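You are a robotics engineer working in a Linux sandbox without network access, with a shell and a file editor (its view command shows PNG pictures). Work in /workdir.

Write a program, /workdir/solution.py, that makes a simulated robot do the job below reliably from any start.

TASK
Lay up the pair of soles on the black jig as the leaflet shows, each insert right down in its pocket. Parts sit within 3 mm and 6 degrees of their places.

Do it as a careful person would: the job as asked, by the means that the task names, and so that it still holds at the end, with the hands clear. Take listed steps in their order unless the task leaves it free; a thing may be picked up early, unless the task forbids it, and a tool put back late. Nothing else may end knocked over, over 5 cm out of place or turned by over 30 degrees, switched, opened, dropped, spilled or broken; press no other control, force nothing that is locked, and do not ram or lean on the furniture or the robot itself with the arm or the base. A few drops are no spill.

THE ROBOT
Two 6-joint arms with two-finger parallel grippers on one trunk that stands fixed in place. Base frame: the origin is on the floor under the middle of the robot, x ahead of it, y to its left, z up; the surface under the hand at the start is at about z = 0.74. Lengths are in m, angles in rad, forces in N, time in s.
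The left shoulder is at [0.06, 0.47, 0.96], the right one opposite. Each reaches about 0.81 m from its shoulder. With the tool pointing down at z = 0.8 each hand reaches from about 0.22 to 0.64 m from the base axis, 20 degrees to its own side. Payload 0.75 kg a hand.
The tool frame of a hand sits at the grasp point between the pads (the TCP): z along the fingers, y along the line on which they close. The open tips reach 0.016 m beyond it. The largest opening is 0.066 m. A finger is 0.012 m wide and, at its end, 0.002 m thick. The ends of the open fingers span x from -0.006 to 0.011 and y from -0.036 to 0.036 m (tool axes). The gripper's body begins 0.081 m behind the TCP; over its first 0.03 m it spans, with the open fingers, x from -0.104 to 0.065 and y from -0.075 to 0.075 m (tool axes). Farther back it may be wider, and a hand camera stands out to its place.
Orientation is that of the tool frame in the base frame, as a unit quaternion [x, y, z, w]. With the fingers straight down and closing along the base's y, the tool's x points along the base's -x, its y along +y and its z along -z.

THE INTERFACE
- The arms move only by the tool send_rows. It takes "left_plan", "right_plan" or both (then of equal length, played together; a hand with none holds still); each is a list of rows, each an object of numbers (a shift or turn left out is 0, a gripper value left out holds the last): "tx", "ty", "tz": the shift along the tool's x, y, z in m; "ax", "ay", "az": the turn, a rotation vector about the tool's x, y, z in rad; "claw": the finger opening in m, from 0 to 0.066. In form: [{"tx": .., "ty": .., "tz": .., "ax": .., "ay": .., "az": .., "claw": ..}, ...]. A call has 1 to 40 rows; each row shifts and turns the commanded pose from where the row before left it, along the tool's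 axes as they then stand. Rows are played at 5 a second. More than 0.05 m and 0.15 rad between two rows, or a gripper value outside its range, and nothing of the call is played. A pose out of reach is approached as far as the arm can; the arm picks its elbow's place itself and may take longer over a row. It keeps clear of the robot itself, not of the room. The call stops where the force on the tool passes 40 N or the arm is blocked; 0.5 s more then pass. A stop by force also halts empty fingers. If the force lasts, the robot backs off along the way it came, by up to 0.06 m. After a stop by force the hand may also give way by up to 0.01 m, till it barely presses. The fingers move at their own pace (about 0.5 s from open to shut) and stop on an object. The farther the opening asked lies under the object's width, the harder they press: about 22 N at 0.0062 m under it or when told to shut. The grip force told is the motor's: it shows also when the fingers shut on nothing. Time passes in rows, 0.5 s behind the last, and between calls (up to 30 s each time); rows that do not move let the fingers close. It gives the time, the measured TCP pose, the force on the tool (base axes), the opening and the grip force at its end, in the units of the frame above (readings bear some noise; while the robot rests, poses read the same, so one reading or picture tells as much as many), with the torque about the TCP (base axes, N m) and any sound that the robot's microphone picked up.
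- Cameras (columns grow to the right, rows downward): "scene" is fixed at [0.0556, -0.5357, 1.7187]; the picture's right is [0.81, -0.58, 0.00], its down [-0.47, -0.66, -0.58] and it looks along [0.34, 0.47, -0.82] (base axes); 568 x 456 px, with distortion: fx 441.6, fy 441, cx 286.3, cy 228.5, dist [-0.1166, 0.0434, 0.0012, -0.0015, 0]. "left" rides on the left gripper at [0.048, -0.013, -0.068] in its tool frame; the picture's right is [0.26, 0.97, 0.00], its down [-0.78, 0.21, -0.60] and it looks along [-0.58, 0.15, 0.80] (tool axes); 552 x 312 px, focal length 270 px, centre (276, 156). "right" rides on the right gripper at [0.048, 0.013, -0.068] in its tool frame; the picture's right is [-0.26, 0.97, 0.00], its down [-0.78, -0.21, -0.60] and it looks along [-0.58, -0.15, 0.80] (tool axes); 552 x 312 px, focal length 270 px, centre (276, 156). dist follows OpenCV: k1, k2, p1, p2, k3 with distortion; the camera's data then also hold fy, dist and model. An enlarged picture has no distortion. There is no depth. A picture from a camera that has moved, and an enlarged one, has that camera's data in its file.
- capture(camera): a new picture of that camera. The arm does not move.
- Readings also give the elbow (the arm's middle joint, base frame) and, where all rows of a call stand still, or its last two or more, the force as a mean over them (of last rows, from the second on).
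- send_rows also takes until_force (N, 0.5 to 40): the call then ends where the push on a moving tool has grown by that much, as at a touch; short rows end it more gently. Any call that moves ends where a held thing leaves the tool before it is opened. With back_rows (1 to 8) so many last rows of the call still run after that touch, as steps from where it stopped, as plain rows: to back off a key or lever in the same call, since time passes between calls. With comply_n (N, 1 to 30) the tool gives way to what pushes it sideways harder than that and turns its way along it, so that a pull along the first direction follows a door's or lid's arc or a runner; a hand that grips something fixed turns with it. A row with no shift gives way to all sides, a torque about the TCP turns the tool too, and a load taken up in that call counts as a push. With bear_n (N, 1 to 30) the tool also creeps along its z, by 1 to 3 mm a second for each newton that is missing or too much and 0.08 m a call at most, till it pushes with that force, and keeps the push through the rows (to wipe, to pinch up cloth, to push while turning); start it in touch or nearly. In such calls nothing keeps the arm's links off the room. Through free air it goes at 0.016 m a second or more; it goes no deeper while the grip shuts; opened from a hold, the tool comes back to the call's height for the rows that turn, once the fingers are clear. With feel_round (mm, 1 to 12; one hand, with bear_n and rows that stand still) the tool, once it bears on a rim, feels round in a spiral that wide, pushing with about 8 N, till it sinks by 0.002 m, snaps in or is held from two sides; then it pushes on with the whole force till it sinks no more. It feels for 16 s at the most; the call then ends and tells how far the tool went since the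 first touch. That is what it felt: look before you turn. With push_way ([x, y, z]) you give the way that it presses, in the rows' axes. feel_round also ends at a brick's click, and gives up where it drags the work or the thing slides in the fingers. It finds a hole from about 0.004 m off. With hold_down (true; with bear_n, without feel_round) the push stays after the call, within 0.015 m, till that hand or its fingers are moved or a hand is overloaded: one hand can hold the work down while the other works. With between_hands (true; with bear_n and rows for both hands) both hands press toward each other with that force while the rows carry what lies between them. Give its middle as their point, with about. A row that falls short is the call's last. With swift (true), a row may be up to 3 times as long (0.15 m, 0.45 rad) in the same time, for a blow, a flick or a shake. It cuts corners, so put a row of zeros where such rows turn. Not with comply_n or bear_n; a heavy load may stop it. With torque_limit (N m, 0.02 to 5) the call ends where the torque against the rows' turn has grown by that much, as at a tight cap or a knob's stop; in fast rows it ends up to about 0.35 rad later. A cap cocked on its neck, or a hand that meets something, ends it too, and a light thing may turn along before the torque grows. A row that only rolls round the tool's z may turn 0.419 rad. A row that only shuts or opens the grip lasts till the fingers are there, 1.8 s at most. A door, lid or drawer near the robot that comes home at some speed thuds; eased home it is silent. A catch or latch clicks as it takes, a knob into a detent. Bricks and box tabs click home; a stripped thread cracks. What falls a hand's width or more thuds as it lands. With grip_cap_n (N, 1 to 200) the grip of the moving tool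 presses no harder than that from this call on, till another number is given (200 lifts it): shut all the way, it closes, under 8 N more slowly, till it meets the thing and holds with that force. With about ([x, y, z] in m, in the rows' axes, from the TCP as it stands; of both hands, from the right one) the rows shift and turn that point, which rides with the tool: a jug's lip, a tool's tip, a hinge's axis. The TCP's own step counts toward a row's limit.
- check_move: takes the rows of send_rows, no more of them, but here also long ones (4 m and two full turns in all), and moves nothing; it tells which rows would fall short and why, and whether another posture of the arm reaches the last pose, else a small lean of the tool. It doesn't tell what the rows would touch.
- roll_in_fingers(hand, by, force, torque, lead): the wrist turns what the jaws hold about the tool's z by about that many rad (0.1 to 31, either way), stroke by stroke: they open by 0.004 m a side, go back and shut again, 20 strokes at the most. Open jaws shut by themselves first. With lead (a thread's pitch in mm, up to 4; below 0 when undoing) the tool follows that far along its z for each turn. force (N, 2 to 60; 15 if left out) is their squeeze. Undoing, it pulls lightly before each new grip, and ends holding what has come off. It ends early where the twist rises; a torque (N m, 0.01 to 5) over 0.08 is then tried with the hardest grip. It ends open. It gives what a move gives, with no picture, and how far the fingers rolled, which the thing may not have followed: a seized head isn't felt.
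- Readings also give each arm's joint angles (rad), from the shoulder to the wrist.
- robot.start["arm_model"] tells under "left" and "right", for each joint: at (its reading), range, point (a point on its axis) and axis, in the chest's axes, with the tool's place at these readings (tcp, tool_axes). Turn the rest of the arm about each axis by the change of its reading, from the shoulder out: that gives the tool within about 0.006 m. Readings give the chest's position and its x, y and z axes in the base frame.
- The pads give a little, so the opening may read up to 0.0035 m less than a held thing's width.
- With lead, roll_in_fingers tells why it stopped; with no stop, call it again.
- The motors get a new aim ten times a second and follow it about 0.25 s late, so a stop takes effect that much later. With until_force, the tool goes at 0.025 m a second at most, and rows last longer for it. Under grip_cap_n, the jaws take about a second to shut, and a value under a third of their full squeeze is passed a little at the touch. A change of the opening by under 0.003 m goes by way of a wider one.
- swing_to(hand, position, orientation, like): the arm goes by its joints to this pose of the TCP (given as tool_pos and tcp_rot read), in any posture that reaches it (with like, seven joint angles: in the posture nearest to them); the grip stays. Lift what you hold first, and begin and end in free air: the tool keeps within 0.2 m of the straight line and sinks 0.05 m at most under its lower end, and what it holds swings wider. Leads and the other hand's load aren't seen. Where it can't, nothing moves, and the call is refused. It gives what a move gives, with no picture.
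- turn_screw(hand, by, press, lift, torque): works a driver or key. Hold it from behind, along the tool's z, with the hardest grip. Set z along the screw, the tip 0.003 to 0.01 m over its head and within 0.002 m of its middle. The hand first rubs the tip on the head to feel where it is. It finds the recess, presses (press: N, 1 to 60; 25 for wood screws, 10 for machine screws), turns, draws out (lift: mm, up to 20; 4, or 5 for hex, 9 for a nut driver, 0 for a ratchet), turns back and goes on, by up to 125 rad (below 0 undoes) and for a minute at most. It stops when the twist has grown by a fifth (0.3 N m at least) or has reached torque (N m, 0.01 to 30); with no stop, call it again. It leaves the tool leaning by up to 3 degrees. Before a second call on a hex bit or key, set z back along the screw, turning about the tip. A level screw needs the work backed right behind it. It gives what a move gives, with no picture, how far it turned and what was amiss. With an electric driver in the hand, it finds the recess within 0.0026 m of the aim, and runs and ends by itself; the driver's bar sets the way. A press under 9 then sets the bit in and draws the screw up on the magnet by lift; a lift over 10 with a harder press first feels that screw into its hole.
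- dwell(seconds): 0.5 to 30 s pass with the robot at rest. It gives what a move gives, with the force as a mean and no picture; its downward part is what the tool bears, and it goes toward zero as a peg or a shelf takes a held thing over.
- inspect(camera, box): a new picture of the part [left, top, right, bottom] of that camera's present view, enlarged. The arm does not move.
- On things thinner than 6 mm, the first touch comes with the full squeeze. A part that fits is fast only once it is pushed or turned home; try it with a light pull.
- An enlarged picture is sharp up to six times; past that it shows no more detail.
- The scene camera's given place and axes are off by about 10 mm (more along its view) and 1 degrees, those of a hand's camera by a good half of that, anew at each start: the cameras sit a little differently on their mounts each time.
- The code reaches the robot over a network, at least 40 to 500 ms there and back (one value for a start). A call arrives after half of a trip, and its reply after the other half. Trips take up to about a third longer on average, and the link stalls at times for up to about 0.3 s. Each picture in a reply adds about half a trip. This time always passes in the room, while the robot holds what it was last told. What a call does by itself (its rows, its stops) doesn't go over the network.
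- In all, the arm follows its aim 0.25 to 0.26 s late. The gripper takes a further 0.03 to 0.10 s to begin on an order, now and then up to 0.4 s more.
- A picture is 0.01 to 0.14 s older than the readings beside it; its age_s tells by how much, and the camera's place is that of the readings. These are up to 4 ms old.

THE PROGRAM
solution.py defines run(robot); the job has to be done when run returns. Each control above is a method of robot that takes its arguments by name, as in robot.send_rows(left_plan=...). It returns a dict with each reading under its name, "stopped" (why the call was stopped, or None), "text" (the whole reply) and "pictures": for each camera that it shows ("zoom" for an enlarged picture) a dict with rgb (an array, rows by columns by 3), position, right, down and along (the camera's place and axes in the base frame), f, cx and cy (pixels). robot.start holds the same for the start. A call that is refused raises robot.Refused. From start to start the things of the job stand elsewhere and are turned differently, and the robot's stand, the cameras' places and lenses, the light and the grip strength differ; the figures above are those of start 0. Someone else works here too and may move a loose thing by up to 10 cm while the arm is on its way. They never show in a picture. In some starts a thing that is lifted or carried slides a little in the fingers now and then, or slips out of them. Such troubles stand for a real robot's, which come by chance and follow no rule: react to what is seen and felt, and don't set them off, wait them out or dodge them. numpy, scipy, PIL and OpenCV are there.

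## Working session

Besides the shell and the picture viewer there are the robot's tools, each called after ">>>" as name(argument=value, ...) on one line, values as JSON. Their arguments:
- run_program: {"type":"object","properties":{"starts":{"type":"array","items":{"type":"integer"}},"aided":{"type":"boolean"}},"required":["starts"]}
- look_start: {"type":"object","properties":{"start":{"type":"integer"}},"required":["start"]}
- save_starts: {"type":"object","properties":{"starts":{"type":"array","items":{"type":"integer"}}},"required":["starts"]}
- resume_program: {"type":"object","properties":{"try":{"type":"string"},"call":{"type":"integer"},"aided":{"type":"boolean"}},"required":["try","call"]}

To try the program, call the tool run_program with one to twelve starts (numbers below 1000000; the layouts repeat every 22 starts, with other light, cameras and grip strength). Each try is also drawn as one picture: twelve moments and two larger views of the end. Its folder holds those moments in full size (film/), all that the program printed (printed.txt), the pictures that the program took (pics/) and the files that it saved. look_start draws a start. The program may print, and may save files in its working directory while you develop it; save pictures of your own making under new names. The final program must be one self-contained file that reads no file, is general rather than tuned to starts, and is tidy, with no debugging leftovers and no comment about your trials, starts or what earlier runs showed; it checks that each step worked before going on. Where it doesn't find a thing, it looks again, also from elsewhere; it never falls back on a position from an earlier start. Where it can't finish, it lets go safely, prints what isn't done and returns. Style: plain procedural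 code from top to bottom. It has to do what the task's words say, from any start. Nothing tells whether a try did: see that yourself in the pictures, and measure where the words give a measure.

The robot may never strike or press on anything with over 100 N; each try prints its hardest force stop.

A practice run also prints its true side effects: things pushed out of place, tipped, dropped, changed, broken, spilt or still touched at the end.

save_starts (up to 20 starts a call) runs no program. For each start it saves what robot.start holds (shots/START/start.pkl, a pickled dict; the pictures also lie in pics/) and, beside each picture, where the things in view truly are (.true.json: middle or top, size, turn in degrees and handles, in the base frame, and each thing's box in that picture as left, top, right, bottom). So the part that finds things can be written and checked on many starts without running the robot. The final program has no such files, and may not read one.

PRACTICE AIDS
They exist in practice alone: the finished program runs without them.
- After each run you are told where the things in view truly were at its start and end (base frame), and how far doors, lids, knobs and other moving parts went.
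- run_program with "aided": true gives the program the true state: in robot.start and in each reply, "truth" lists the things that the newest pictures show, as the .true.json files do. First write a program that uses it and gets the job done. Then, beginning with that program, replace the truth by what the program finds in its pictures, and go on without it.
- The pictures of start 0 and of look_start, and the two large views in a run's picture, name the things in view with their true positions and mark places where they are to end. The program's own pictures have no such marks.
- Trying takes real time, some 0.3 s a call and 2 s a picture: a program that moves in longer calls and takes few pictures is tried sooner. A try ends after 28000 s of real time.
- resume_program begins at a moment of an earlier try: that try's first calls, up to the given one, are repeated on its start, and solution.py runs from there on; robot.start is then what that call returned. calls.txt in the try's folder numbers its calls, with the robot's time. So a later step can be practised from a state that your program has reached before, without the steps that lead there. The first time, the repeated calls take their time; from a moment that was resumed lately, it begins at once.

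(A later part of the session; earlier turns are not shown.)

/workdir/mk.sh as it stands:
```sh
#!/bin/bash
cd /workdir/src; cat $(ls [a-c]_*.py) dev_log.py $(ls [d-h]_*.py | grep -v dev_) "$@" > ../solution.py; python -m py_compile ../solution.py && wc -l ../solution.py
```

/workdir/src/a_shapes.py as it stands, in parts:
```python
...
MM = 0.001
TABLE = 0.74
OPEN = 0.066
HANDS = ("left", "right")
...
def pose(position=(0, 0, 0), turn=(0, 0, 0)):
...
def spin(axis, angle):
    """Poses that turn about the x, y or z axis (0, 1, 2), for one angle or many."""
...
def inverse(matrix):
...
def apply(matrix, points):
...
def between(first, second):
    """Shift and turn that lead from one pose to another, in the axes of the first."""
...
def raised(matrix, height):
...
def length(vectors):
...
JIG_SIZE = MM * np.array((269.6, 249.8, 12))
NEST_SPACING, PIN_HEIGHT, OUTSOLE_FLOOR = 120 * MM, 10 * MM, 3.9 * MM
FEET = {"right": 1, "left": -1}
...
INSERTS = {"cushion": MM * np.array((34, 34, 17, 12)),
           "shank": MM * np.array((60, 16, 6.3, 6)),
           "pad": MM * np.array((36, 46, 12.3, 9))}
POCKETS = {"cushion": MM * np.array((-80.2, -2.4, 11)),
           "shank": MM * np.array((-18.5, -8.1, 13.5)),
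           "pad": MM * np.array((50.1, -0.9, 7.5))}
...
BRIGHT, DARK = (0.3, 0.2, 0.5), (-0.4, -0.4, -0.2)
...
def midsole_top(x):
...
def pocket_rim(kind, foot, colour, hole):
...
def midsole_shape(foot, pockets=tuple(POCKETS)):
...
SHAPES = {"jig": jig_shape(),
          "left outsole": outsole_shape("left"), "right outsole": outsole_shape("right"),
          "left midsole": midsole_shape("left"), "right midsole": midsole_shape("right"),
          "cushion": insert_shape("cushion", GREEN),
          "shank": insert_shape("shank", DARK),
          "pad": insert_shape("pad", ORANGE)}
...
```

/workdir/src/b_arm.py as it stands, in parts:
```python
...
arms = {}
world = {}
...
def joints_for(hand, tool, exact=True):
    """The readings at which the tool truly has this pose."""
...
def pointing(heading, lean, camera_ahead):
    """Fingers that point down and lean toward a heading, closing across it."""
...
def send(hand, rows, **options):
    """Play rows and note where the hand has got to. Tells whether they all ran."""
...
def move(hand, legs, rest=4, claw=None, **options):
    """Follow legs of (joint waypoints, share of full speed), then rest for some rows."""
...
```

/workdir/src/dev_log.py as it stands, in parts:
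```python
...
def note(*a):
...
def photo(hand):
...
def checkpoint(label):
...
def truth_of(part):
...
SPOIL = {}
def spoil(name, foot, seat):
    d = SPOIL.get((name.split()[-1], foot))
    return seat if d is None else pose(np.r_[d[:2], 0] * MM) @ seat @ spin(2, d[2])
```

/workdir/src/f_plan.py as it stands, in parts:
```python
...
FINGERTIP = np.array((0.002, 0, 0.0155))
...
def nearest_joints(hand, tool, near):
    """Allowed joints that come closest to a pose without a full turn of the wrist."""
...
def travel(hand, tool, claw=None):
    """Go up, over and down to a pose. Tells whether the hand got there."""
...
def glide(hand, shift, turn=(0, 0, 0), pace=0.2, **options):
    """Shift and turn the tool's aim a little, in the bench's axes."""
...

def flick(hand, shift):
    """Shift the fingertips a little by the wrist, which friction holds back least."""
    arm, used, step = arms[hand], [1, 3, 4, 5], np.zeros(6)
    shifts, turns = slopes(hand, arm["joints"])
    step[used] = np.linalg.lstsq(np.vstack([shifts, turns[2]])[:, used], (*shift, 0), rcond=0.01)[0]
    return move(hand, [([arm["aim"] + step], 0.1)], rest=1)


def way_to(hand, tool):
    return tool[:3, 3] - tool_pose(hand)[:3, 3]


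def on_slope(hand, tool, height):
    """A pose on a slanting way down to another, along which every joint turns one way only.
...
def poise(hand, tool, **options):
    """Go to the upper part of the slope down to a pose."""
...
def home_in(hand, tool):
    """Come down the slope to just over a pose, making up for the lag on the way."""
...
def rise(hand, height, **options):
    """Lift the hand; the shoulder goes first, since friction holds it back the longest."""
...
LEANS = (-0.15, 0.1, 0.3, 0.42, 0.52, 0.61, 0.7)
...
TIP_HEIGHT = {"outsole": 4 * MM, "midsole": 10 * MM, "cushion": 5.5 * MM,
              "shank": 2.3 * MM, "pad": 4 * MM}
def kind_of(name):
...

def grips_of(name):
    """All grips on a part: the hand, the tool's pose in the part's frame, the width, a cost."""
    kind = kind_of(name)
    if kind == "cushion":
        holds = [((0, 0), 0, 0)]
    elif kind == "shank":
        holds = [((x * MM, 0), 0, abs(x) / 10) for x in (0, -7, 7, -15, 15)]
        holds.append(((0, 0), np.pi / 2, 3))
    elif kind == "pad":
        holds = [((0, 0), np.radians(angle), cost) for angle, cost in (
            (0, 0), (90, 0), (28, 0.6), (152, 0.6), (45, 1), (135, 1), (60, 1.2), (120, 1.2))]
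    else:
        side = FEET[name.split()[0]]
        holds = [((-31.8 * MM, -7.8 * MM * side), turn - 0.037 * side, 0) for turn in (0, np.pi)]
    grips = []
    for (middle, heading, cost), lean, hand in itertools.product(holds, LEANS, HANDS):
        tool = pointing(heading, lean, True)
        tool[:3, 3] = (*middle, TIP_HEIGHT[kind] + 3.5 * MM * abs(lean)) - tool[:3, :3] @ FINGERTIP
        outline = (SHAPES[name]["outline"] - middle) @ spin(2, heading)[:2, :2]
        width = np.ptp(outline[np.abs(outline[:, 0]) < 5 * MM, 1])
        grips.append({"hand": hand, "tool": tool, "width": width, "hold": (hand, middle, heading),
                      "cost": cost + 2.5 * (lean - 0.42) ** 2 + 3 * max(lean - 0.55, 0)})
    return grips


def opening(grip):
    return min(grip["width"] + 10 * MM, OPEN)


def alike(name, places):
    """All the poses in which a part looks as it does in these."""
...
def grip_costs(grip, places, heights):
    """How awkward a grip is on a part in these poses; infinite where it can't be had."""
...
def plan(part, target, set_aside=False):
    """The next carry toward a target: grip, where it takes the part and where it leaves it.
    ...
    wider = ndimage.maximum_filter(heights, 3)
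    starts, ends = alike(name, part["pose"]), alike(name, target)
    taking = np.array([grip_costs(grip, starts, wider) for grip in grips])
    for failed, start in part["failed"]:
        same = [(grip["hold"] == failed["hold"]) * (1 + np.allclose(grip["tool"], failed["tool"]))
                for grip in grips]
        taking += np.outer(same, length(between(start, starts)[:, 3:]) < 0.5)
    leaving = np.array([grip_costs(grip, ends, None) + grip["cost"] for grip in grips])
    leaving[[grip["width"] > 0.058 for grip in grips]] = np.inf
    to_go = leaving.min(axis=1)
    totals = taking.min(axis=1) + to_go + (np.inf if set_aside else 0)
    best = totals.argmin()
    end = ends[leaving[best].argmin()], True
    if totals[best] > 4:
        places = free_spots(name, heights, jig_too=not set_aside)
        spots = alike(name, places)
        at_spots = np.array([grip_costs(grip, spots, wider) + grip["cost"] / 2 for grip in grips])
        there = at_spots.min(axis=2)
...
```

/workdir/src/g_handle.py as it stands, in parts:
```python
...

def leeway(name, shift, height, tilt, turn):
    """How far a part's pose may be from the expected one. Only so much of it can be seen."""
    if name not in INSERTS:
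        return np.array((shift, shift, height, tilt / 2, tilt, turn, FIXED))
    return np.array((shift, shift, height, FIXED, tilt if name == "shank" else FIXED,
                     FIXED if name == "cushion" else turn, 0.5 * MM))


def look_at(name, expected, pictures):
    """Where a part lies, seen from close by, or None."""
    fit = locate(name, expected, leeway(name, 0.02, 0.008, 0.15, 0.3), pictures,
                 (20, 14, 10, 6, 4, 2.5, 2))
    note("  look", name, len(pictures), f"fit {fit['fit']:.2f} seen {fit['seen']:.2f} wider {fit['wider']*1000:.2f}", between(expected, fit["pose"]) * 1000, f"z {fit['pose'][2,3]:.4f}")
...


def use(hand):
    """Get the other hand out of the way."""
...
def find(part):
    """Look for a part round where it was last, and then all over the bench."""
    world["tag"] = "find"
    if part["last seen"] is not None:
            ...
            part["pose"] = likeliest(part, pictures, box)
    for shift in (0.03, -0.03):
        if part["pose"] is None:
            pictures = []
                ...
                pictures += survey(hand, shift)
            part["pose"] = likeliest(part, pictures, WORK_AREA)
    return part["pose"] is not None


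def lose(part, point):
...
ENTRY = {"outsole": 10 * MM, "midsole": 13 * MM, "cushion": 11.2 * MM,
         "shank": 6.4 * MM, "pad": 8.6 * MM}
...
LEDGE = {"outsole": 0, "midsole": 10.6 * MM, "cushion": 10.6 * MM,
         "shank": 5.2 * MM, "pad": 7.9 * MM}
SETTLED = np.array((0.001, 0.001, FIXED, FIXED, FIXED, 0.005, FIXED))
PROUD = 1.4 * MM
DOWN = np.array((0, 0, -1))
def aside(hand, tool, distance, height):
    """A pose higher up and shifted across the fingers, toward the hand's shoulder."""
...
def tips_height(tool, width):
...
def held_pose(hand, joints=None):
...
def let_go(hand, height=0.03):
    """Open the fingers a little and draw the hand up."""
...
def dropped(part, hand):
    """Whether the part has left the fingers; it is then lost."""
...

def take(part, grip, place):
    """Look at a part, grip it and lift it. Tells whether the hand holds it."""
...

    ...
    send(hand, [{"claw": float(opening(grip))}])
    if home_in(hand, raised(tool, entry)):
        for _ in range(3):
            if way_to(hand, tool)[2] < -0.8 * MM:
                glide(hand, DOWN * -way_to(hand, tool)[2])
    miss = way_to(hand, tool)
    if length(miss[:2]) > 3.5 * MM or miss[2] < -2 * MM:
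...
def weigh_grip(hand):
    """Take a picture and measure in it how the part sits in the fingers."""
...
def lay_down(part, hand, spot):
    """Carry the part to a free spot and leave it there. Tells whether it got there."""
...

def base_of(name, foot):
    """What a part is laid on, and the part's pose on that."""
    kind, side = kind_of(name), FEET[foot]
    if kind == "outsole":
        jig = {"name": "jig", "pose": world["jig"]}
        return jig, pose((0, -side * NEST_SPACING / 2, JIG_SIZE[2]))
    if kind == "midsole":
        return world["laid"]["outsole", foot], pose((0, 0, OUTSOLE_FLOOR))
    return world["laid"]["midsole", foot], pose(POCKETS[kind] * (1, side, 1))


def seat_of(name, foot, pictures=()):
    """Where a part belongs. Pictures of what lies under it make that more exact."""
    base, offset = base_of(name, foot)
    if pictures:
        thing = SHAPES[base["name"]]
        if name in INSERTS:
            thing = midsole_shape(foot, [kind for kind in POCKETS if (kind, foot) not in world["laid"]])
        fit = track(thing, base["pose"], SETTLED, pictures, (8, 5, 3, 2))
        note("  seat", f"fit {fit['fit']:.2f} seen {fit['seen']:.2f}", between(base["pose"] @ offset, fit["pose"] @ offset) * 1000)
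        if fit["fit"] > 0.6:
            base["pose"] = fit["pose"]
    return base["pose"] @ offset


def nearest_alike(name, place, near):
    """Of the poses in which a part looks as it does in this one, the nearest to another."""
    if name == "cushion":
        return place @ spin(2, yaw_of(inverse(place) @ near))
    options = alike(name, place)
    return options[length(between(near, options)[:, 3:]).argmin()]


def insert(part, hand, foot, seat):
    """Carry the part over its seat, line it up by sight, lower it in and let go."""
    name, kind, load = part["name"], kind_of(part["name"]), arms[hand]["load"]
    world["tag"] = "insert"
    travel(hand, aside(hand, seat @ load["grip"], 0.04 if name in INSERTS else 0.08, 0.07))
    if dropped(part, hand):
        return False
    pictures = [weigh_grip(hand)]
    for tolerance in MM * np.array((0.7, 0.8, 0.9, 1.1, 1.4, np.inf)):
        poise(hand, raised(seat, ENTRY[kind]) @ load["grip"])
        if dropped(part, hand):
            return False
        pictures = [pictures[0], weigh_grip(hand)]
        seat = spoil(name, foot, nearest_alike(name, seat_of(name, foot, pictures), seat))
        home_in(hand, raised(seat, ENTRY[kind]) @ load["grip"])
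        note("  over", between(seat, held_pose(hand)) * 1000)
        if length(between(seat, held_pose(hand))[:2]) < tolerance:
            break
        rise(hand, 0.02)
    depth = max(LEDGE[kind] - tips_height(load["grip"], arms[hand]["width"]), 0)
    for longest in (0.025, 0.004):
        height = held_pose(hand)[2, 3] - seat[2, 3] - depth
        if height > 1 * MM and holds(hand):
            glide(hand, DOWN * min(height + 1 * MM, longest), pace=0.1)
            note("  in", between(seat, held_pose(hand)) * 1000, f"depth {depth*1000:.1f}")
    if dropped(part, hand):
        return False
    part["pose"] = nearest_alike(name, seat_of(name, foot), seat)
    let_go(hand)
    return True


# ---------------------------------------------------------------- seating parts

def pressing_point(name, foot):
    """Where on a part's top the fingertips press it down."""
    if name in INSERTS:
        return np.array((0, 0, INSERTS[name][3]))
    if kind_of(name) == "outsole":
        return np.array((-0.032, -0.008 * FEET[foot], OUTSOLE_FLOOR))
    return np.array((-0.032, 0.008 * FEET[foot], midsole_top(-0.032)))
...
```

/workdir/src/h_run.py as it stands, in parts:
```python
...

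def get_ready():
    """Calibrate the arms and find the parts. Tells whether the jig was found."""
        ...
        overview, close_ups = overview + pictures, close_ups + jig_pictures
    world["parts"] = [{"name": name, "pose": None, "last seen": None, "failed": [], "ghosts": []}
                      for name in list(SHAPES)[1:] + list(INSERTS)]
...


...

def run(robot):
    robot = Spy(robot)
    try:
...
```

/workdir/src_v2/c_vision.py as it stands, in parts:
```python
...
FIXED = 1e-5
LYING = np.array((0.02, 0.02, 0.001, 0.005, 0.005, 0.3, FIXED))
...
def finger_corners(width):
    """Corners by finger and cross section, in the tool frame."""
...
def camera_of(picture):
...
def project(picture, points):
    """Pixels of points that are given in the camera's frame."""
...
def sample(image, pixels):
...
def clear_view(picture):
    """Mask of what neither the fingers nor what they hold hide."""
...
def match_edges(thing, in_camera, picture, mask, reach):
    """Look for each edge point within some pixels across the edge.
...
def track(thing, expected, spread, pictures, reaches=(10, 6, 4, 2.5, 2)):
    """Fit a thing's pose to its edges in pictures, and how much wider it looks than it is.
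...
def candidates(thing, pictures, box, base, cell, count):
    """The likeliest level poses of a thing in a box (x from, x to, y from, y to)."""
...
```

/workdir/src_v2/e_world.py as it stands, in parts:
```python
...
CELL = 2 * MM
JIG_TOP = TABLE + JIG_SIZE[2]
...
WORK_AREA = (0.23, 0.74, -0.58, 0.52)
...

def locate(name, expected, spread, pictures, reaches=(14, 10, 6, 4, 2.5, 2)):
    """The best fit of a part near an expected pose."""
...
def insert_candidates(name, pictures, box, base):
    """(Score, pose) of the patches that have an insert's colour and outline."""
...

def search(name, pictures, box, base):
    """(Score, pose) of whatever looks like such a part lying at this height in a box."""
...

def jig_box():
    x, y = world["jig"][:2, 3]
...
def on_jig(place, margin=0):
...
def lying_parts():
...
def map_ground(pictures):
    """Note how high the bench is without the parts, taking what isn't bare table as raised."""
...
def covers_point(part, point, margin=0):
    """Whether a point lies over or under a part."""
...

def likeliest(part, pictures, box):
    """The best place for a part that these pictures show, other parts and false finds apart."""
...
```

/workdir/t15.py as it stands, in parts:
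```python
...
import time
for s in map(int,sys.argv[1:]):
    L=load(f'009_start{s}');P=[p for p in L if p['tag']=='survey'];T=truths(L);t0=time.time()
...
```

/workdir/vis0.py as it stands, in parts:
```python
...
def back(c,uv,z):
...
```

```bash
cd /workdir && cp -r src src_v3 && python - <<'EOF'
import re
def sub(path, old, new, count=1):
    s=open(path).read()
    assert old in s, (path, old[:60])
    open(path,'w').write(s.replace(old,new,count))
def cut(path, start, end, new):
    s=open(path).read()
    i=s.index(start); j=len(s) if end is None else s.index(end,i)
    open(path,'w').write(s[:i]+new+s[j:])

E='src/e_world.py'
sub(E,'''def locate(name,''','''def leeway(name, shift, height, tilt, turn):
    """How far a part's pose may be from the expected one. Only so much of it can be seen."""
    if name not in INSERTS:
        return np.array((shift, shift, height, tilt / 2, tilt, turn, FIXED))
    return np.array((shift, shift, height, FIXED, tilt if name == "shank" else FIXED,
                     FIXED if name == "cushion" else turn, 0.5 * MM))


def locate(name,''')
cut(E,'def search(name','def jig_box','''def shows(picture, place):
    pixel = project(picture, apply(inverse(camera_of(picture)), place[None, None, :3, 3]))
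    return sample(clear_view(picture), pixel).item() > 0.5


def search(name, pictures, box, base):
    """(Score, pose) of whatever looks like such a part lying at this height in a box."""
    if name in INSERTS:
        guesses = sorted(insert_candidates(name, pictures, box, base), key=lambda each: -each[0])
        spread = leeway(name, 0.005, 0.002, 0.2, 0.2)
    else:
        guesses, spread = candidates(SHAPES[name], pictures, box, base, 2 * CELL, 3), LYING
    found = []
    for score, guess in guesses[:6]:
        fits = [locate(name, guess, spread, [picture], (6, 4, 3, 2))
                for picture in pictures if name not in INSERTS or shows(picture, guess)]
        shares = [fit["fit"] * min(1, fit["seen"] / 0.5) for fit in fits]
        if name not in INSERTS:
            found.append((score * max(shares), fits[np.argmax(shares)]["pose"]))
        elif shares:
            found.append((score * np.median(shares), guess))
    return found


''')
cut(E,'def likeliest(',None,'''def soles_under(part, point):
    return [other for other in lying_parts() if other is not part
            and other["name"] not in INSERTS and covers_point(other, point)]


def likeliest(part, pictures, box, least=0.3):
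    """The best place for a part that these pictures show, other parts and false finds apart."""
    name, ranked = part["name"], [(least, None)]
    found = [each for each in search(name, pictures, box, TABLE) if not on_jig(each[1])]
    for level in (JIG_TOP, JIG_TOP + 0.02)[:1 + bool(world["laid"])]:
        found += [each for each in search(name, pictures, jig_box(), level) if on_jig(each[1])]
    for score, place in found:
        point = place[:3, 3]
        if not any(other is not part and other["name"] == name and covers_point(other, point, 4 * MM)
                   for other in lying_parts()):
            doubts = sum(length(point[:2] - ghost[:2]) < 0.012 for ghost in part["ghosts"])
            ranked.append((score * 0.6 ** (doubts + bool(soles_under(part, point))), place))
    score, place = max(ranked, key=lambda each: each[0])
    note("likeliest", name, sorted([round(float(r[0]), 2) for r in ranked])[::-1][:4], place is not None and place[:3, 3])
    return place


''')

F='src/f_plan.py'
cut(F,'def flick(','def way_to','')
sub(F,'''    leaving[[grip["width"] > 0.058 for grip in grips]] = np.inf
''','''    leaving += [[grip["slack"]] for grip in grips]
''')
cut(F,'def grips_of(','def opening(','''def grips_of(name):
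    """All grips on a part: the hand, the tool's pose in the part's frame, the width, a cost,
    and a further cost of setting the part into its place with that grip."""
    kind = kind_of(name)
    if kind == "cushion":
        holds = [((0, 0), 0, 0, 0)]
    elif kind == "shank":
        holds = [((x * MM, 0), 0, abs(x) / 10, 0) for x in (0, -7, 7, -15, 15)]
        holds.append(((0, 0), np.pi / 2, 3, np.inf))
    elif kind == "pad":
        holds = [((0, 0), np.radians(angle), cost, 8 * cost) for angle, cost in (
            (0, 0), (90, 0), (28, 0.6), (152, 0.6), (45, 1), (135, 1), (60, 1.2), (120, 1.2))]
    else:
        side = FEET[name.split()[0]]
        holds = [((-31.8 * MM, -7.8 * MM * side), turn - 0.037 * side, 0, 0) for turn in (0, np.pi)]
    grips = []
    for (middle, heading, cost, slack), lean, hand in itertools.product(holds, LEANS, HANDS):
        tool = pointing(heading, lean, True)
        tool[:3, 3] = (*middle, TIP_HEIGHT[kind] + 3.5 * MM * abs(lean)) - tool[:3, :3] @ FINGERTIP
        outline = (SHAPES[name]["outline"] - middle) @ spin(2, heading)[:2, :2]
        width = np.ptp(outline[np.abs(outline[:, 0]) < 5 * MM, 1])
        grips.append({"hand": hand, "tool": tool, "width": width, "hold": (hand, middle, heading),
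                      "cost": cost + 2.5 * (lean - 0.42) ** 2 + 3 * max(lean - 0.55, 0),
                      "slack": slack})
    return grips


''')

G='src/g_handle.py'
cut(G,'def leeway(','def look_at','')
sub(G,'''    for shift in (0.03, -0.03):
        if part["pose"] is None:''','''    for shift, least in ((0.03, 0.25), (-0.03, 0.1)):
        if part["pose"] is None:''')
sub(G,'likeliest(part, pictures, WORK_AREA)','likeliest(part, pictures, WORK_AREA, least)')
cut(G,'def base_of(','def nearest_alike','''def base_of(name, foot):
    """What a part is laid on."""
    below = {"outsole": "jig", "midsole": "outsole"}.get(kind_of(name), "midsole")
    return world["board"] if below == "jig" else world["laid"][below, foot]


def seat_of(name, foot):
    """Where a part belongs."""
    side = FEET[foot]
    if name in INSERTS:
        offset = POCKETS[name] * (1, side, 1)
    elif kind_of(name) == "midsole":
        offset = (0, 0, OUTSOLE_FLOOR)
    else:
        offset = (0, -side * NEST_SPACING / 2, JIG_SIZE[2])
    return base_of(name, foot)["pose"] @ pose(offset)


def sight_base(name, foot, pictures):
    """Measure where the thing under a part's seat is. Tells whether to go on relying on it."""
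    base = base_of(name, foot)
    thing = SHAPES[base["name"]]
    if name in INSERTS:
        thing = midsole_shape(foot, [kind for kind in POCKETS if (kind, foot) not in world["laid"]])
    fit = track(thing, base["pose"], SETTLED, pictures, (8, 5, 3, 2))
    note("  seat", f"fit {fit['fit']:.2f} seen {fit['seen']:.2f}", between(base["pose"], fit["pose"]) * 1000)
    if fit["fit"] > 0.65:
        base["pose"] = fit["pose"]
    elif fit["seen"] > 0.1 and base["checks left"] > 0:
        base["astray"] = True
    return not base["astray"]


''')
cut(G,'def insert(',None,'''def insert(part, hand, foot, seat):
    """Carry the part over its seat, line it up by sight, lower it in and let go.

    Tells whether it was let go there. If the seat is not as it should be, the part goes back."""
    name, kind, load = part["name"], kind_of(part["name"]), arms[hand]["load"]
    world["tag"] = "insert"
    travel(hand, aside(hand, seat @ load["grip"], 0.04 if name in INSERTS else 0.08, 0.07))
    if dropped(part, hand):
        return False
    pictures = [weigh_grip(hand)]
    for tolerance in MM * np.array((0.7, 0.8, 0.9, 1.1, 1.4, np.inf)):
        poise(hand, raised(seat, ENTRY[kind]) @ load["grip"])
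        if dropped(part, hand):
            return False
        pictures = [pictures[0], weigh_grip(hand)]
        if not sight_base(name, foot, pictures):
            lay_down(part, hand, part["pose"])
            return False
        seat = spoil(name, foot, nearest_alike(name, seat_of(name, foot), seat))
        home_in(hand, raised(seat, ENTRY[kind]) @ load["grip"])
        note("  over", between(seat, held_pose(hand)) * 1000)
        if length(between(seat, held_pose(hand))[:2]) < tolerance or tolerance == np.inf or spoiled(name, foot):
            break
        rise(hand, 0.02)
    depth = max(LEDGE[kind] - tips_height(load["grip"], arms[hand]["width"]), 0)
    if holds(hand):
        glide(hand, DOWN * (held_pose(hand)[2, 3] - seat[2, 3] - depth + 1.5 * MM), pace=0.1)
        note("  in", between(seat, held_pose(hand)) * 1000, f"depth {depth*1000:.1f}")
    if dropped(part, hand):
        return False
    part["pose"] = nearest_alike(name, seat_of(name, foot), seat)
    let_go(hand)
    return True


# ---------------------------------------------------------------- seating parts

def pressing_point(name, foot):
    """Where on a part's top the fingertips press it down."""
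    if name in INSERTS:
        return np.array((0, 0, INSERTS[name][3]))
    if kind_of(name) == "outsole":
        return np.array((-0.032, -0.008 * FEET[foot], OUTSOLE_FLOOR))
    return np.array((-0.032, 0.008 * FEET[foot], midsole_top(-0.032)))


def fingertips_at(tool, point):
    """A tool pose, shifted so that the lowest edge of the shut fingertips is at a point."""
    tips = apply(tool, finger_corners(0)[:, 0]).reshape(-1, 3)
    return pose(point - tips[tips[:, 2] < tips[:, 2].min() + 1.5 * MM].mean(axis=0)) @ tool


def reach_for(point, way=None):
    """An easy hand and tool pose for a point, if possible with the fingers closing along a way."""
    places, grips = alike("cushion", pose(point)), grips_of("cushion")
    costs = np.array([grip_costs(grip, places, None) + grip["cost"]
                      + 2 * (grip["hand"] != world["busy"]) for grip in grips])
    near = np.array([arms[grip["hand"]]["joints"][5] for grip in grips])
    rolls = np.array([joints_for(grip["hand"], places @ grip["tool"], False)[:, 5] for grip in grips])
    costs += 0.1 * np.abs(rolls - near[:, None])
    if way is not None:
        costs += 15 * (1 - np.abs(places[:, :3, 1] @ way))
    best, heading = np.unravel_index(costs.argmin(), costs.shape)
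    use(grips[best]["hand"])
    return grips[best]["hand"], fingertips_at(places[heading] @ grips[best]["tool"], point)


def press(hand, tool):
    """Press down with the shut fingertips. Tells how high over this pose they came to rest."""
    travel(hand, on_slope(hand, tool, 0.055), claw=0)
    poise(hand, tool)
    for height in (0.014, 0.007):
        glide(hand, way_to(hand, on_slope(hand, tool, height)))
    glide(hand, way_to(hand, raised(tool, -0.005)), pace=0.1)
    if way_to(hand, tool)[2] < -0.8 * MM:
        note("  pressing", -way_to(hand, tool) * 1000, world["reply"][hand + "_ft_force"])
        glide(hand, DOWN * 0.004, pace=0.1)
    note("  pressed", -way_to(hand, tool) * 1000, world["reply"][hand + "_ft_force"])
    height = -way_to(hand, tool)[2]
    rise(hand, 0.03)
    return height


def nudge(point, way):
    """Push along a way, just past a point, with one finger: by closing the hand a little."""
    hand, tool = reach_for(point + 0.022 * way, way)
    closing = tool[:3, 1] * np.sign(tool[:3, 1] @ way)
    tool = fingertips_at(tool, point + 0.0225 * closing)
    travel(hand, on_slope(hand, tool, 0.06), claw=OPEN)
    poise(hand, raised(tool, 6 * MM))
    lower(hand, tool, 6 * MM)
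    note("  nudge", hand, way, closing, -way_to(hand, tool) * 1000)
    send(hand, [{"claw": width} for width in (0.06, 0.054, 0.048, 0.044, 0.04, 0.04, 0.04)])
    note("  nudged", arms[hand]["width"], -way_to(hand, tool) * 1000)
    let_go(hand)


def overhang(name, foot, pictures):
    """How far an insert stands out over each point of its pocket's rim; not a number if unseen."""
    rim, layers = pocket_rim(name, foot, SHAPES[name]["colour"][0], hole=False), []
    outward = np.cross(rim["along"], (0, 0, 1))
    for picture in pictures:
        sight_base(name, foot, [picture])
        in_camera = inverse(camera_of(picture)) @ base_of(name, foot)["pose"]
        points, pixels, across, _, found = match_edges(
            rim, in_camera, picture, clear_view(picture), 16)
        here, beyond = (project(picture, apply(in_camera, points + k * outward)) for k in (0, MM))
        out = MM * np.sum((pixels - here) * across, axis=1) / np.sum((beyond - here) * across, axis=1)
        layers.append(np.ma.masked_array(out, ~found))
    return np.ma.mean(np.ma.stack(layers), axis=0).filled(np.nan)


def press_and_look(name, foot):
    """Press on a part in its place. Returns how proud it felt, and two pictures of it."""
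    hand, tool = reach_for(apply(seat_of(name, foot), pressing_point(name, foot)[None])[0])
    proud, pictures = press(hand, tool), []
    world["tag"] = "check"
    for side in (0.03, -0.03):
        goal = aside(hand, tool, side, 0.05 if name in INSERTS else 0.11)
        move(hand, [([nearest_joints(hand, goal, arms[hand]["aim"])], 0.6)], rest=2, claw=OPEN)
        pictures.append(photo(hand))
    return proud, pictures


def seat_sole(part, foot):
    """Press a sole home. Tells whether it lies flat in its place."""
    name = part["name"]
    proud, pictures = press_and_look(name, foot)
    seat, rim = seat_of(name, foot), np.c_[SHAPES[name]["outline"], SHAPES[name]["height"]]
    part["pose"] = look_at(name, seat, pictures)
    if part["pose"] is None:
        lose(part, seat[:3, 3])
        return False
    off = apply(part["pose"], rim) - apply(seat, rim)
    note("  CHECK", name, f"side {length(off[:, :2]).max()*1000:.1f} up {off[:, 2].max()*1000:.1f} mean {off[:, 2].mean()*1000:.1f} proud {proud*1000:.1f}", truth_of(part))
    if length(off[:, :2]).max() > 6 * MM or off[:, 2].max() > 3.5 * MM or proud > 2 * PROUD:
        return False
    part["pose"] = track(SHAPES[name], seat, 2 * SETTLED, pictures, (8, 5, 3, 2))["pose"]
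    return True


def seat_insert(part, foot):
    """Press an insert home; where it rides on the rim, push it off that.

    Tells whether it is right down in its pocket."""
    name = part["name"]
    rim = pocket_rim(name, foot, BRIGHT, hole=False)
    for attempt in range(7):
        proud, pictures = press_and_look(name, foot)
        out = overhang(name, foot, pictures)
        near = np.mean(np.isfinite(out)) > 0.6
        out = ndimage.median_filter(np.nan_to_num(out, nan=-MM), 5, mode="wrap")
        note("  CHECK", name, foot, f"near {near} out {out.max()*1000:.1f} at {SHAPES[name]['outline'][out.argmax()]*1000} mean {out.mean()*1000:.1f} proud {proud*1000:.1f}", truth_of(part))
        if base_of(name, foot)["astray"] or not near or proud < -2 * PROUD or out.max() > 7 * MM:
            break
        if proud < PROUD * (1 + attempt / 8) and out.max() < 1 * MM:
            return True
        base, worst = base_of(name, foot)["pose"], out.argmax()
        nudge(apply(base, rim["top"])[worst] - DOWN * INSERTS[name][3] / 2,
              base[:3, :3] @ np.cross((0, 0, 1), rim["along"][worst]))
    part["pose"] = look_at(name, part["pose"], pictures)
    if part["pose"] is None:
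        lose(part, seat_of(name, foot)[:3, 3])
    return False


''')
sub(G,'''    if home_in(hand, raised(tool, entry)):
        for _ in range(3):
            if way_to(hand, tool)[2] < -0.8 * MM:
                glide(hand, DOWN * -way_to(hand, tool)[2])
''','''    lower(hand, tool, entry)
''')
sub(G,'''def take(part''','''def lower(hand, tool, entry):
    """Come down to a pose, the last part of the way straight."""
    if home_in(hand, raised(tool, entry)):
        for _ in range(3):
            if way_to(hand, tool)[2] < -0.8 * MM:
                glide(hand, DOWN * -way_to(hand, tool)[2])


def take(part''')

H='src/h_run.py'
cut(H,'    world["parts"] =','def run(','''    world["board"] = {"name": "jig", "pose": world["jig"], "astray": False, "checks left": 0}
    world["parts"] = [{"name": name, "pose": None, "last seen": None, "failed": [], "ghosts": [],
                       "astray": False, "checks left": 2}
                      for name in list(SHAPES)[1:] + list(INSERTS)]
    for part in world["parts"]:
        part["pose"] = likeliest(part, overview + close_ups * (part["name"] == "shank"), WORK_AREA)
    for part in world["parts"]:
        if part["pose"] is None:
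            find(part)
    map_ground(overview)
    return True


def carry(part, foot):
    """Move a part one step toward its place on a foot, or with no foot out of the way.

    Tells whether it was let go in its place."""
    target = seat_of(part["name"], foot) if foot else raised(world["jig"], 0.03)
    step = plan(part, target, set_aside=not foot)
    if step is None:
        part["ghosts"].append(part["pose"][:3, 3])
        lose(part, part["pose"][:3, 3])
        return False
    grip, start, end, last = step
    if not take(part, grip, start):
        return False
    if last:
        return insert(part, grip["hand"], foot, end)
    lay_down(part, grip["hand"], end)
    return False


def set_aside(part):
    """See to it that a part lies neither on the jig nor on a sole. Tells whether that worked."""
    for _ in range(ATTEMPTS):
        if part["pose"] is None and not find(part):
            return False
        if not on_jig(part["pose"], 0.01) and not (
                part["name"] in INSERTS and soles_under(part, part["pose"][:3, 3])):
            return True
        carry(part, None)
    return False


def lay(part, foot, placed=False):
    """Bring a part into its place on one foot and seat it there. Tells whether that worked."""
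    base, seat = base_of(part["name"], foot), seat_insert if part["name"] in INSERTS else seat_sole
    for _ in range(ATTEMPTS):
        if base["astray"]:
            base.update({"astray": False, "checks left": base["checks left"] - 1})
            if not lay(base, foot, placed=True):
                return False
        elif placed:
            if seat(part, foot):
                return True
            placed = base["astray"] and part["pose"] is not None
        elif part["pose"] is not None or find(part):
            placed = carry(part, foot)
        else:
            return False
    return False


def lay_up():
    """Clear the jig and lay the parts in the leaflet's order, as far as that works."""
    for part in lying_parts()[::-1]:
        if not world["laid"] and not set_aside(part):
            return
    for kind, (foot, side) in itertools.product(TIP_HEIGHT, FEET.items()):
        if (kind, foot) in world["laid"]: continue
        checkpoint(foot + " " + kind)
        free = [part for part in world["parts"] if part["name"] in (kind, f"{foot} {kind}")
                and not any(part is other for other in world["laid"].values())]
        part = min(free, key=lambda each: 1 if each["pose"] is None else side * each["pose"][1, 3])
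        if not lay(part, foot):
            return
        world["laid"][kind, foot] = part


''')
sub(H,'def get_ready','ATTEMPTS = 25\n\n\ndef get_ready')
cut('src/dev_log.py','def spoil(',None,'''def spoil(name, foot, seat):
    d = SPOIL.get((name.split()[-1], foot))
    return seat if d is None else pose(np.r_[d[:2], 0] * MM) @ seat @ spin(2, d[2])
def spoiled(name, foot):
    d = SPOIL.pop((name.split()[-1], foot), None)
    if d is not None: note("  SPOILED", d)
    return d is not None


''')
sub(G,'''        if length(between(seat, held_pose(hand))[:2]) < tolerance or tolerance == np.inf or spoiled(name, foot):''','''        if spoiled(name, foot) or length(between(seat, held_pose(hand))[:2]) < tolerance:''')
EOF
sed -i 's/^for s in map(int,sys.argv\[1:\]):/for s in map(int,sys.argv[1:]):/; s/    world\["parts"\] = /    world["laid"]={};world["parts"] = /' t15.py; python t15.py 0 1 2 3 5 8 9 10 2>&1 | cut -c1-130 | grep -v "cushion\|pad"
```

```text
likeliest left outsole [0.69, 0.32, 0.3, 0.1] [0.5644 0.1576 0.7398]
likeliest right outsole [0.63, 0.3, 0.13, 0.08] [0.5234 0.3884 0.739 ]
likeliest left midsole [0.81, 0.36, 0.3, 0.26] [ 0.5305 -0.2772  0.7399]
likeliest right midsole [0.68, 0.3, 0.23, 0.16] [ 0.5691 -0.4209  0.7391]
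likeliest shank [0.8, 0.73, 0.3, 0.23] [ 0.4906 -0.068   0.752 ]
likeliest shank [0.73, 0.3, 0.23, 0.19] [0.276 0.128 0.74 ]
0 36.32319355010986
likeliest left outsole [0.71, 0.3, 0.28, 0.13] [0.5455 0.1773 0.74  ]
likeliest right outsole [0.56, 0.3, 0.23, 0.1] [0.4591 0.3967 0.7395]
likeliest left midsole [0.84, 0.33, 0.3, 0.21] [ 0.5362 -0.2765  0.7394]
likeliest right midsole [0.68, 0.3, 0.24, 0.14] [ 0.5618 -0.4472  0.7399]
likeliest shank [0.81, 0.64, 0.4, 0.3] [ 0.314 -0.19   0.74 ]
likeliest shank [0.64, 0.4, 0.3, 0.15] [ 0.4522 -0.088   0.752 ]
1 37.87447214126587
likeliest left outsole [0.7, 0.3, 0.24, 0.11] [0.5277 0.1472 0.7396]
likeliest right outsole [0.67, 0.3, 0.17, 0.07] [0.4925 0.3369 0.7395]
likeliest left midsole [0.84, 0.3, 0.23, 0.17] [ 0.5154 -0.2304  0.7397]
likeliest right midsole [0.53, 0.3, 0.27, 0.14] [ 0.6196 -0.4323  0.7398]
likeliest shank [0.83, 0.67, 0.46, 0.3] [ 0.348 -0.244  0.74 ]
likeliest shank [0.67, 0.46, 0.3, 0.18] [0.5704 0.073  0.752 ]
2 39.03759169578552
likeliest left outsole [0.5, 0.3, 0.13, 0.07] [0.5625 0.1637 0.74  ]
likeliest right outsole [0.61, 0.3, 0.23, 0.07] [0.4955 0.3835 0.7398]
likeliest left midsole [0.84, 0.31, 0.3, 0.19] [ 0.5143 -0.2792  0.7398]
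likeliest right midsole [0.6, 0.3, 0.3, 0.17] [ 0.6373 -0.4144  0.7401]
likeliest shank [0.81, 0.48, 0.3, 0.16] [ 0.5524 -0.0679  0.752 ]
likeliest shank [0.48, 0.3, 0.16, 0.15] [ 0.346 -0.264  0.74 ]
3 35.18392634391785
likeliest left outsole [0.69, 0.3, 0.2, 0.17] [0.4445 0.1807 0.7395]
likeliest right outsole [0.57, 0.3, 0.09, 0.09] [0.4779 0.3964 0.7394]
likeliest left midsole [0.83, 0.41, 0.3, 0.16] [ 0.4948 -0.2481  0.7397]
likeliest right midsole [0.75, 0.3, 0.23, 0.18] [ 0.5407 -0.4632  0.7402]
likeliest shank [0.75, 0.64, 0.3, 0.18] [ 0.266 -0.024  0.74 ]
likeliest shank [0.64, 0.3, 0.18, 0.14] [ 0.4718 -0.123   0.752 ]
5 37.944005489349365
likeliest left outsole [0.71, 0.31, 0.3, 0.13] [0.5526 0.1883 0.74  ]
likeliest right outsole [0.64, 0.3, 0.15, 0.09] [0.5058 0.3669 0.7394]
likeliest left midsole [0.84, 0.43, 0.3, 0.25] [ 0.5094 -0.2298  0.74  ]
likeliest right midsole [0.69, 0.3, 0.27, 0.15] [ 0.4215 -0.4362  0.7394]
likeliest shank [0.65, 0.61, 0.3, 0.18] [0.5427 0.009  0.752 ]
likeliest shank [0.61, 0.3, 0.18, 0.18] [0.316 0.134 0.74 ]
8 44.56863617897034
likeliest left outsole [0.69, 0.3, 0.2, 0.17] [0.5293 0.1445 0.7398]
likeliest right outsole [0.51, 0.3, 0.24, 0.08] [0.558  0.3763 0.74  ]
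likeliest left midsole [0.87, 0.32, 0.3, 0.24] [ 0.6027 -0.2378  0.7396]
likeliest right midsole [0.59, 0.3, 0.24, 0.16] [ 0.6034 -0.4275  0.7394]
likeliest shank [0.73, 0.39, 0.3, 0.17] [ 0.4844 -0.0476  0.752 ]
likeliest shank [0.39, 0.3, 0.17, 0.14] [ 0.326 -0.098  0.74 ]
9 44.04878759384155
likeliest left outsole [0.71, 0.48, 0.3, 0.12] [0.4765 0.1477 0.7396]
likeliest right outsole [0.68, 0.3, 0.15, 0.08] [0.405  0.3616 0.7398]
likeliest left midsole [0.85, 0.42, 0.3, 0.24] [ 0.5093 -0.2366  0.7392]
likeliest right midsole [0.85, 0.33, 0.3, 0.22] [ 0.453  -0.398   0.7383]
likeliest shank [0.55, 0.34, 0.3, 0.18] [0.4449 0.0427 0.752 ]
likeliest shank [0.34, 0.3, 0.18, 0.13] [ 0.318 -0.104  0.74 ]
10 45.61125302314758
```

```bash
cd /workdir && cat > src/x9.py <<'EOF'
RESUME = None
_set_up = set_up_arms
def set_up_arms(robot):
    _set_up(robot)
    rng = np.random.default_rng(int(abs(robot.start["left_tool_pos"][0]) * 1e5))
    for kind in INSERTS:
        for foot in FEET:
            a, r = rng.uniform(0, 6.28), rng.uniform(2.5, 4.5)
            SPOIL[kind, foot] = (r * np.cos(a), r * np.sin(a), rng.choice((0, 0, 0.1, -0.1)))
EOF
./mk.sh x9.py && python -m pyflakes solution.py 2>&1 | head; python - <<'EOF'
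import sys; sys.path.insert(0,'/workdir')
from off import *
import time
L=load('017_start3'); print(world['jig'][:3,3])
world['busy']='left'
for jx in (0.48,0.53):
  for y in (0.01,-0.11):
    for x in (-0.08,0.05):
      out=[]
      for w in (None,(1,0,0),(0,1,0),(.7,.7,0),(.7,-.7,0)):
        globals()['use']=lambda h:None
        import off; off.use=lambda h:None
        t=time.time();h,tool=reach_for(np.array((jx+x,y,0.775)),None if w is None else np.array(w))
        out.append(f"{h[0]} lean {np.arccos(-tool[2,2]):.2f} close {np.degrees(np.arctan2(tool[1,1],tool[0,1]))%180:.0f} el {joints_for(h,tool)[2]:.2f}")
      print(jx,y,x,' | '.join(out),round(time.time()-t,2))
    G=grips_of('pad');ends=alike('pad',pose((jx+.05,y,0.763)))
    c=np.array([grip_costs(g,ends,None).min()+g['cost']+g['slack'] for g in G])
    for hand in HANDS:
        print('   pad',hand,[(round(float(np.degrees(hd))),round(min(k for k,g in zip(c,G) if g['hold'][0]==hand and g['hold'][2]==hd),1)) for hd in (0,np.pi/2,np.radians(28),np.radians(152))])
EOF
```

```text
1704 ../solution.py
python3.13: No module named pyflakes
[ 0.5382 -0.0622  0.74  ]
0.48 0.01 -0.08 l lean 0.42 close 60 el 1.23 | l lean 0.42 close 0 el 1.17 | l lean 0.42 close 90 el 1.03 | l lean 0.52 close 45 el 1.38 | l lean 0.52 close 135 el 0.73 0.02
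0.48 0.01 0.05 l lean 0.52 close 60 el 0.81 | l lean 0.52 close 15 el 0.70 | l lean 0.52 close 75 el 0.69 | l lean 0.52 close 60 el 0.81 | r lean 0.52 close 120 el 0.66 0.02
   pad left [(0, np.float64(0.7)), (90, np.float64(0.7)), (28, np.float64(inf)), (152, np.float64(5.4))]
   pad right [(0, np.float64(3.2)), (90, np.float64(2.0)), (28, np.float64(5.6)), (152, np.float64(inf))]
0.48 -0.11 -0.08 l lean 0.52 close 45 el 0.66 | l lean 0.61 close 0 el 0.68 | r lean 0.42 close 90 el 1.51 | l lean 0.52 close 45 el 0.66 | r lean 0.30 close 135 el 0.79 0.02
0.48 -0.11 0.05 r lean 0.42 close 105 el 1.11 | r lean 0.42 close 0 el 0.91 | r lean 0.42 close 90 el 1.03 | r lean 0.52 close 60 el 0.76 | r lean 0.42 close 135 el 1.16 0.02
   pad left [(0, np.float64(inf)), (90, np.float64(inf)), (28, np.float64(inf)), (152, np.float64(inf))]
   pad right [(0, np.float64(0.0)), (90, np.float64(0.0)), (28, np.float64(5.8)), (152, np.float64(5.4))]
0.53 0.01 -0.08 l lean 0.42 close 60 el 1.06 | l lean 0.42 close 0 el 0.94 | l lean 0.42 close 90 el 0.84 | l lean 0.42 close 60 el 1.06 | l lean 0.61 close 150 el 0.66 0.02
0.53 0.01 0.05 l lean 0.61 close 60 el 0.63 | l lean 0.70 close 15 el 0.53 | l lean 0.70 close 75 el 0.62 | l lean 0.61 close 60 el 0.63 | r lean 0.70 close 120 el 0.62 0.02
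   pad left [(0, np.float64(inf)), (90, np.float64(inf)), (28, np.float64(inf)), (152, np.float64(6.0))]
   pad right [(0, np.float64(inf)), (90, np.float64(inf)), (28, np.float64(6.4)), (152, np.float64(inf))]
0.53 -0.11 -0.08 l lean 0.70 close 45 el 0.72 | l lean 0.70 close 15 el 0.67 | r lean 0.42 close 90 el 1.35 | l lean 0.70 close 45 el 0.72 | r lean 0.10 close 135 el 0.80 0.02
0.53 -0.11 0.05 r lean 0.42 close 105 el 0.84 | r lean 0.61 close 0 el 0.67 | r lean 0.42 close 90 el 0.73 | r lean 0.52 close 75 el 0.67 | r lean 0.42 close 135 el 0.87 0.01
   pad left [(0, np.float64(inf)), (90, np.float64(inf)), (28, np.float64(inf)), (152, np.float64(inf))]
   pad right [(0, np.float64(0.0)), (90, np.float64(0.4)), (28, np.float64(6.9)), (152, np.float64(8.3))]
```

>>> run_program(starts=[1,2,3,5], aided=true)

```text
start 1: the program ran to its end; ended at 1204 s after 551 calls; force stops 0; side effects: none; picture: runs/022_start1/film.png
truly, at the start (base frame, m): left-foot outsole middle [0.55, 0.171, 0.749], turned 3.0 degrees; left-foot midsole middle [0.534, -0.284, 0.752], turned -171.0 degrees; heel cushion middle [0.377, 0.202, 0.746], turned 44.0 degrees; arch shank middle [0.454, -0.094, 0.755], turned 48.0 degrees; forefoot pad middle [0.317, -0.27, 0.744], turned -128.0 degrees; right-foot outsole middle [0.467, 0.391, 0.749], turned 162.0 degrees; right-foot midsole middle [0.556, -0.455, 0.752], turned 5.0 degrees; heel cushion middle [0.299, 0.184, 0.746], turned 137.0 degrees; arch shank middle [0.312, -0.195, 0.743], turned 81.0 degrees; forefoot pad middle [0.343, -0.435, 0.744], turned 43.0 degrees; shank rest middle [0.298, 0.01, 0.745], turned -90.0 degrees; shank rest middle [0.298, -0.11, 0.745], turned -90.0 degrees
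truly, at the end (base frame, m): left-foot outsole middle [0.482, 0.011, 0.761], turned 0.0 degrees; left-foot midsole middle [0.482, 0.011, 0.768], turned -1.0 degrees; heel cushion middle [0.403, 0.014, 0.773], turned 20.0 degrees; arch shank middle [0.463, -0.117, 0.773], turned 180.0 degrees; forefoot pad middle [0.532, 0.011, 0.768], turned 180.0 degrees; right-foot outsole middle [0.482, -0.11, 0.761], turned 0.0 degrees; right-foot midsole middle [0.482, -0.11, 0.768], turned 0.0 degrees; heel cushion middle [0.402, -0.11, 0.773], turned -21.0 degrees; arch shank middle [0.464, 0.018, 0.773], turned 179.0 degrees; forefoot pad middle [0.532, -0.11, 0.768], turned 180.0 degrees; shank rest middle [0.298, -0.11, 0.745], turned -90.0 degrees; shank rest middle [0.298, 0.01, 0.745], turned -90.0 degrees

start 2: the program ran to its end; ended at 1525 s after 726 calls; force stops 0; side effects: none; picture: runs/022_start2/film.png
truly, at the start (base frame, m): left-foot outsole middle [0.527, 0.147, 0.749], turned -1.0 degrees; left-foot midsole middle [0.512, -0.232, 0.752], turned -6.0 degrees; heel cushion middle [0.326, 0.108, 0.746], turned -58.0 degrees; arch shank middle [0.344, -0.246, 0.743], turned 0.0 degrees; forefoot pad middle [0.387, -0.436, 0.744], turned -152.0 degrees; right-foot outsole middle [0.493, 0.335, 0.749], turned -10.0 degrees; right-foot midsole middle [0.618, -0.434, 0.752], turned -169.0 degrees; heel cushion middle [0.338, 0.205, 0.746], turned -39.0 degrees; arch shank middle [0.568, 0.07, 0.755], turned -170.0 degrees; forefoot pad middle [0.695, -0.318, 0.744], turned 173.0 degrees; shank rest middle [0.348, 0.01, 0.745], turned -90.0 degrees; shank rest middle [0.348, -0.11, 0.745], turned -90.0 degrees
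truly, at the end (base frame, m): left-foot outsole middle [0.532, 0.01, 0.761], turned 0.0 degrees; left-foot midsole middle [0.532, 0.009, 0.768], turned 0.0 degrees; heel cushion middle [0.453, -0.111, 0.773], turned -88.0 degrees; arch shank middle [0.514, -0.116, 0.773], turned 180.0 degrees; forefoot pad middle [0.583, -0.11, 0.768], turned 0.0 degrees; right-foot outsole middle [0.532, -0.11, 0.761], turned 0.0 degrees; right-foot midsole middle [0.532, -0.109, 0.768], turned 0.0 degrees; heel cushion middle [0.453, 0.01, 0.773], turned -81.0 degrees; arch shank middle [0.514, 0.016, 0.773], turned -180.0 degrees; forefoot pad middle [0.582, 0.009, 0.768], turned -180.0 degrees; shank rest middle [0.348, -0.11, 0.745], turned -90.0 degrees; shank rest middle [0.348, 0.01, 0.745], turned -90.0 degrees

start 3: the program ran to its end; ended at 1342 s after 705 calls; force stops 0; side effects: none; picture: runs/022_start3/film.png
truly, at the start (base frame, m): left-foot outsole middle [0.552, 0.177, 0.749], turned 2.0 degrees; left-foot midsole middle [0.512, -0.269, 0.752], turned 167.0 degrees; heel cushion middle [0.338, 0.151, 0.746], turned 73.0 degrees; arch shank middle [0.547, -0.057, 0.755], turned 154.0 degrees; forefoot pad middle [0.351, -0.287, 0.744], turned -16.0 degrees; right-foot outsole middle [0.481, 0.395, 0.749], turned 176.0 degrees; right-foot midsole middle [0.637, -0.4, 0.752], turned -177.0 degrees; heel cushion middle [0.421, 0.301, 0.746], turned -29.0 degrees; arch shank middle [0.344, -0.252, 0.749], turned -39.0 degrees; forefoot pad middle [0.364, -0.371, 0.744], turned 172.0 degrees; shank rest middle [0.348, 0.01, 0.745], turned -90.0 degrees; shank rest middle [0.348, -0.11, 0.745], turned -90.0 degrees
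truly, at the end (base frame, m): left-foot outsole middle [0.532, 0.012, 0.761], turned 0.0 degrees; left-foot midsole middle [0.532, 0.012, 0.768], turned 0.0 degrees; heel cushion middle [0.452, -0.111, 0.773], turned -6.0 degrees; arch shank middle [0.514, -0.117, 0.773], turned 180.0 degrees; forefoot pad middle [0.582, 0.011, 0.768], turned -180.0 degrees; right-foot outsole middle [0.532, -0.11, 0.761], turned 0.0 degrees; right-foot midsole middle [0.532, -0.109, 0.768], turned 0.0 degrees; heel cushion middle [0.453, 0.014, 0.773], turned -152.0 degrees; arch shank middle [0.513, 0.019, 0.773], turned -180.0 degrees; forefoot pad middle [0.582, -0.11, 0.768], turned 0.0 degrees; shank rest middle [0.348, -0.11, 0.745], turned -90.0 degrees; shank rest middle [0.348, 0.01, 0.745], turned -90.0 degrees

start 5: the program ran to its end; ended at 2130 s after 1039 calls; force stops 2, the hardest at 58 N; side effects: none; picture: runs/022_start5/film.png
truly, at the start (base frame, m): left-foot outsole middle [0.443, 0.18, 0.749], turned -4.0 degrees; left-foot midsole middle [0.492, -0.25, 0.752], turned -180.0 degrees; heel cushion middle [0.278, 0.103, 0.746], turned -62.0 degrees; arch shank middle [0.262, -0.024, 0.743], turned 76.0 degrees; forefoot pad middle [0.315, -0.266, 0.744], turned 83.0 degrees; right-foot outsole middle [0.476, 0.395, 0.749], turned -11.0 degrees; right-foot midsole middle [0.537, -0.464, 0.752], turned -143.0 degrees; heel cushion middle [0.319, 0.353, 0.746], turned 3.0 degrees; arch shank middle [0.468, -0.126, 0.755], turned 14.0 degrees; forefoot pad middle [0.304, -0.376, 0.744], turned -43.0 degrees; shank rest middle [0.298, 0.01, 0.745], turned -90.0 degrees; shank rest middle [0.298, -0.11, 0.745], turned -90.0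 degrees
truly, at the end (base frame, m): left-foot outsole middle [0.48, 0.01, 0.761], turned 0.0 degrees; left-foot midsole middle [0.538, -0.213, 0.759], turned 20.0 degrees; heel cushion middle [0.403, -0.11, 0.773], turned -152.0 degrees; arch shank middle [0.262, -0.024, 0.743], turned 76.0 degrees; forefoot pad middle [0.315, -0.266, 0.744], turned 83.0 degrees; right-foot outsole middle [0.482, -0.11, 0.761], turned 0.0 degrees; right-foot midsole middle [0.483, -0.11, 0.768], turned 0.0 degrees; heel cushion middle [0.463, -0.24, 0.76], turned -30.0 degrees; arch shank middle [0.523, -0.115, 0.773], turned 25.0 degrees; forefoot pad middle [0.304, -0.376, 0.744], turned -43.0 degrees; shank rest middle [0.298, -0.11, 0.745], turned -90.0 degrees; shank rest middle [0.298, 0.01, 0.745], turned -90.0 degrees
Not done: the right shank is not in its place.
Not done: the left shank is not in its place.
Not done: the right pad is not in its place.
Not done: the left pad is not in its place.
```

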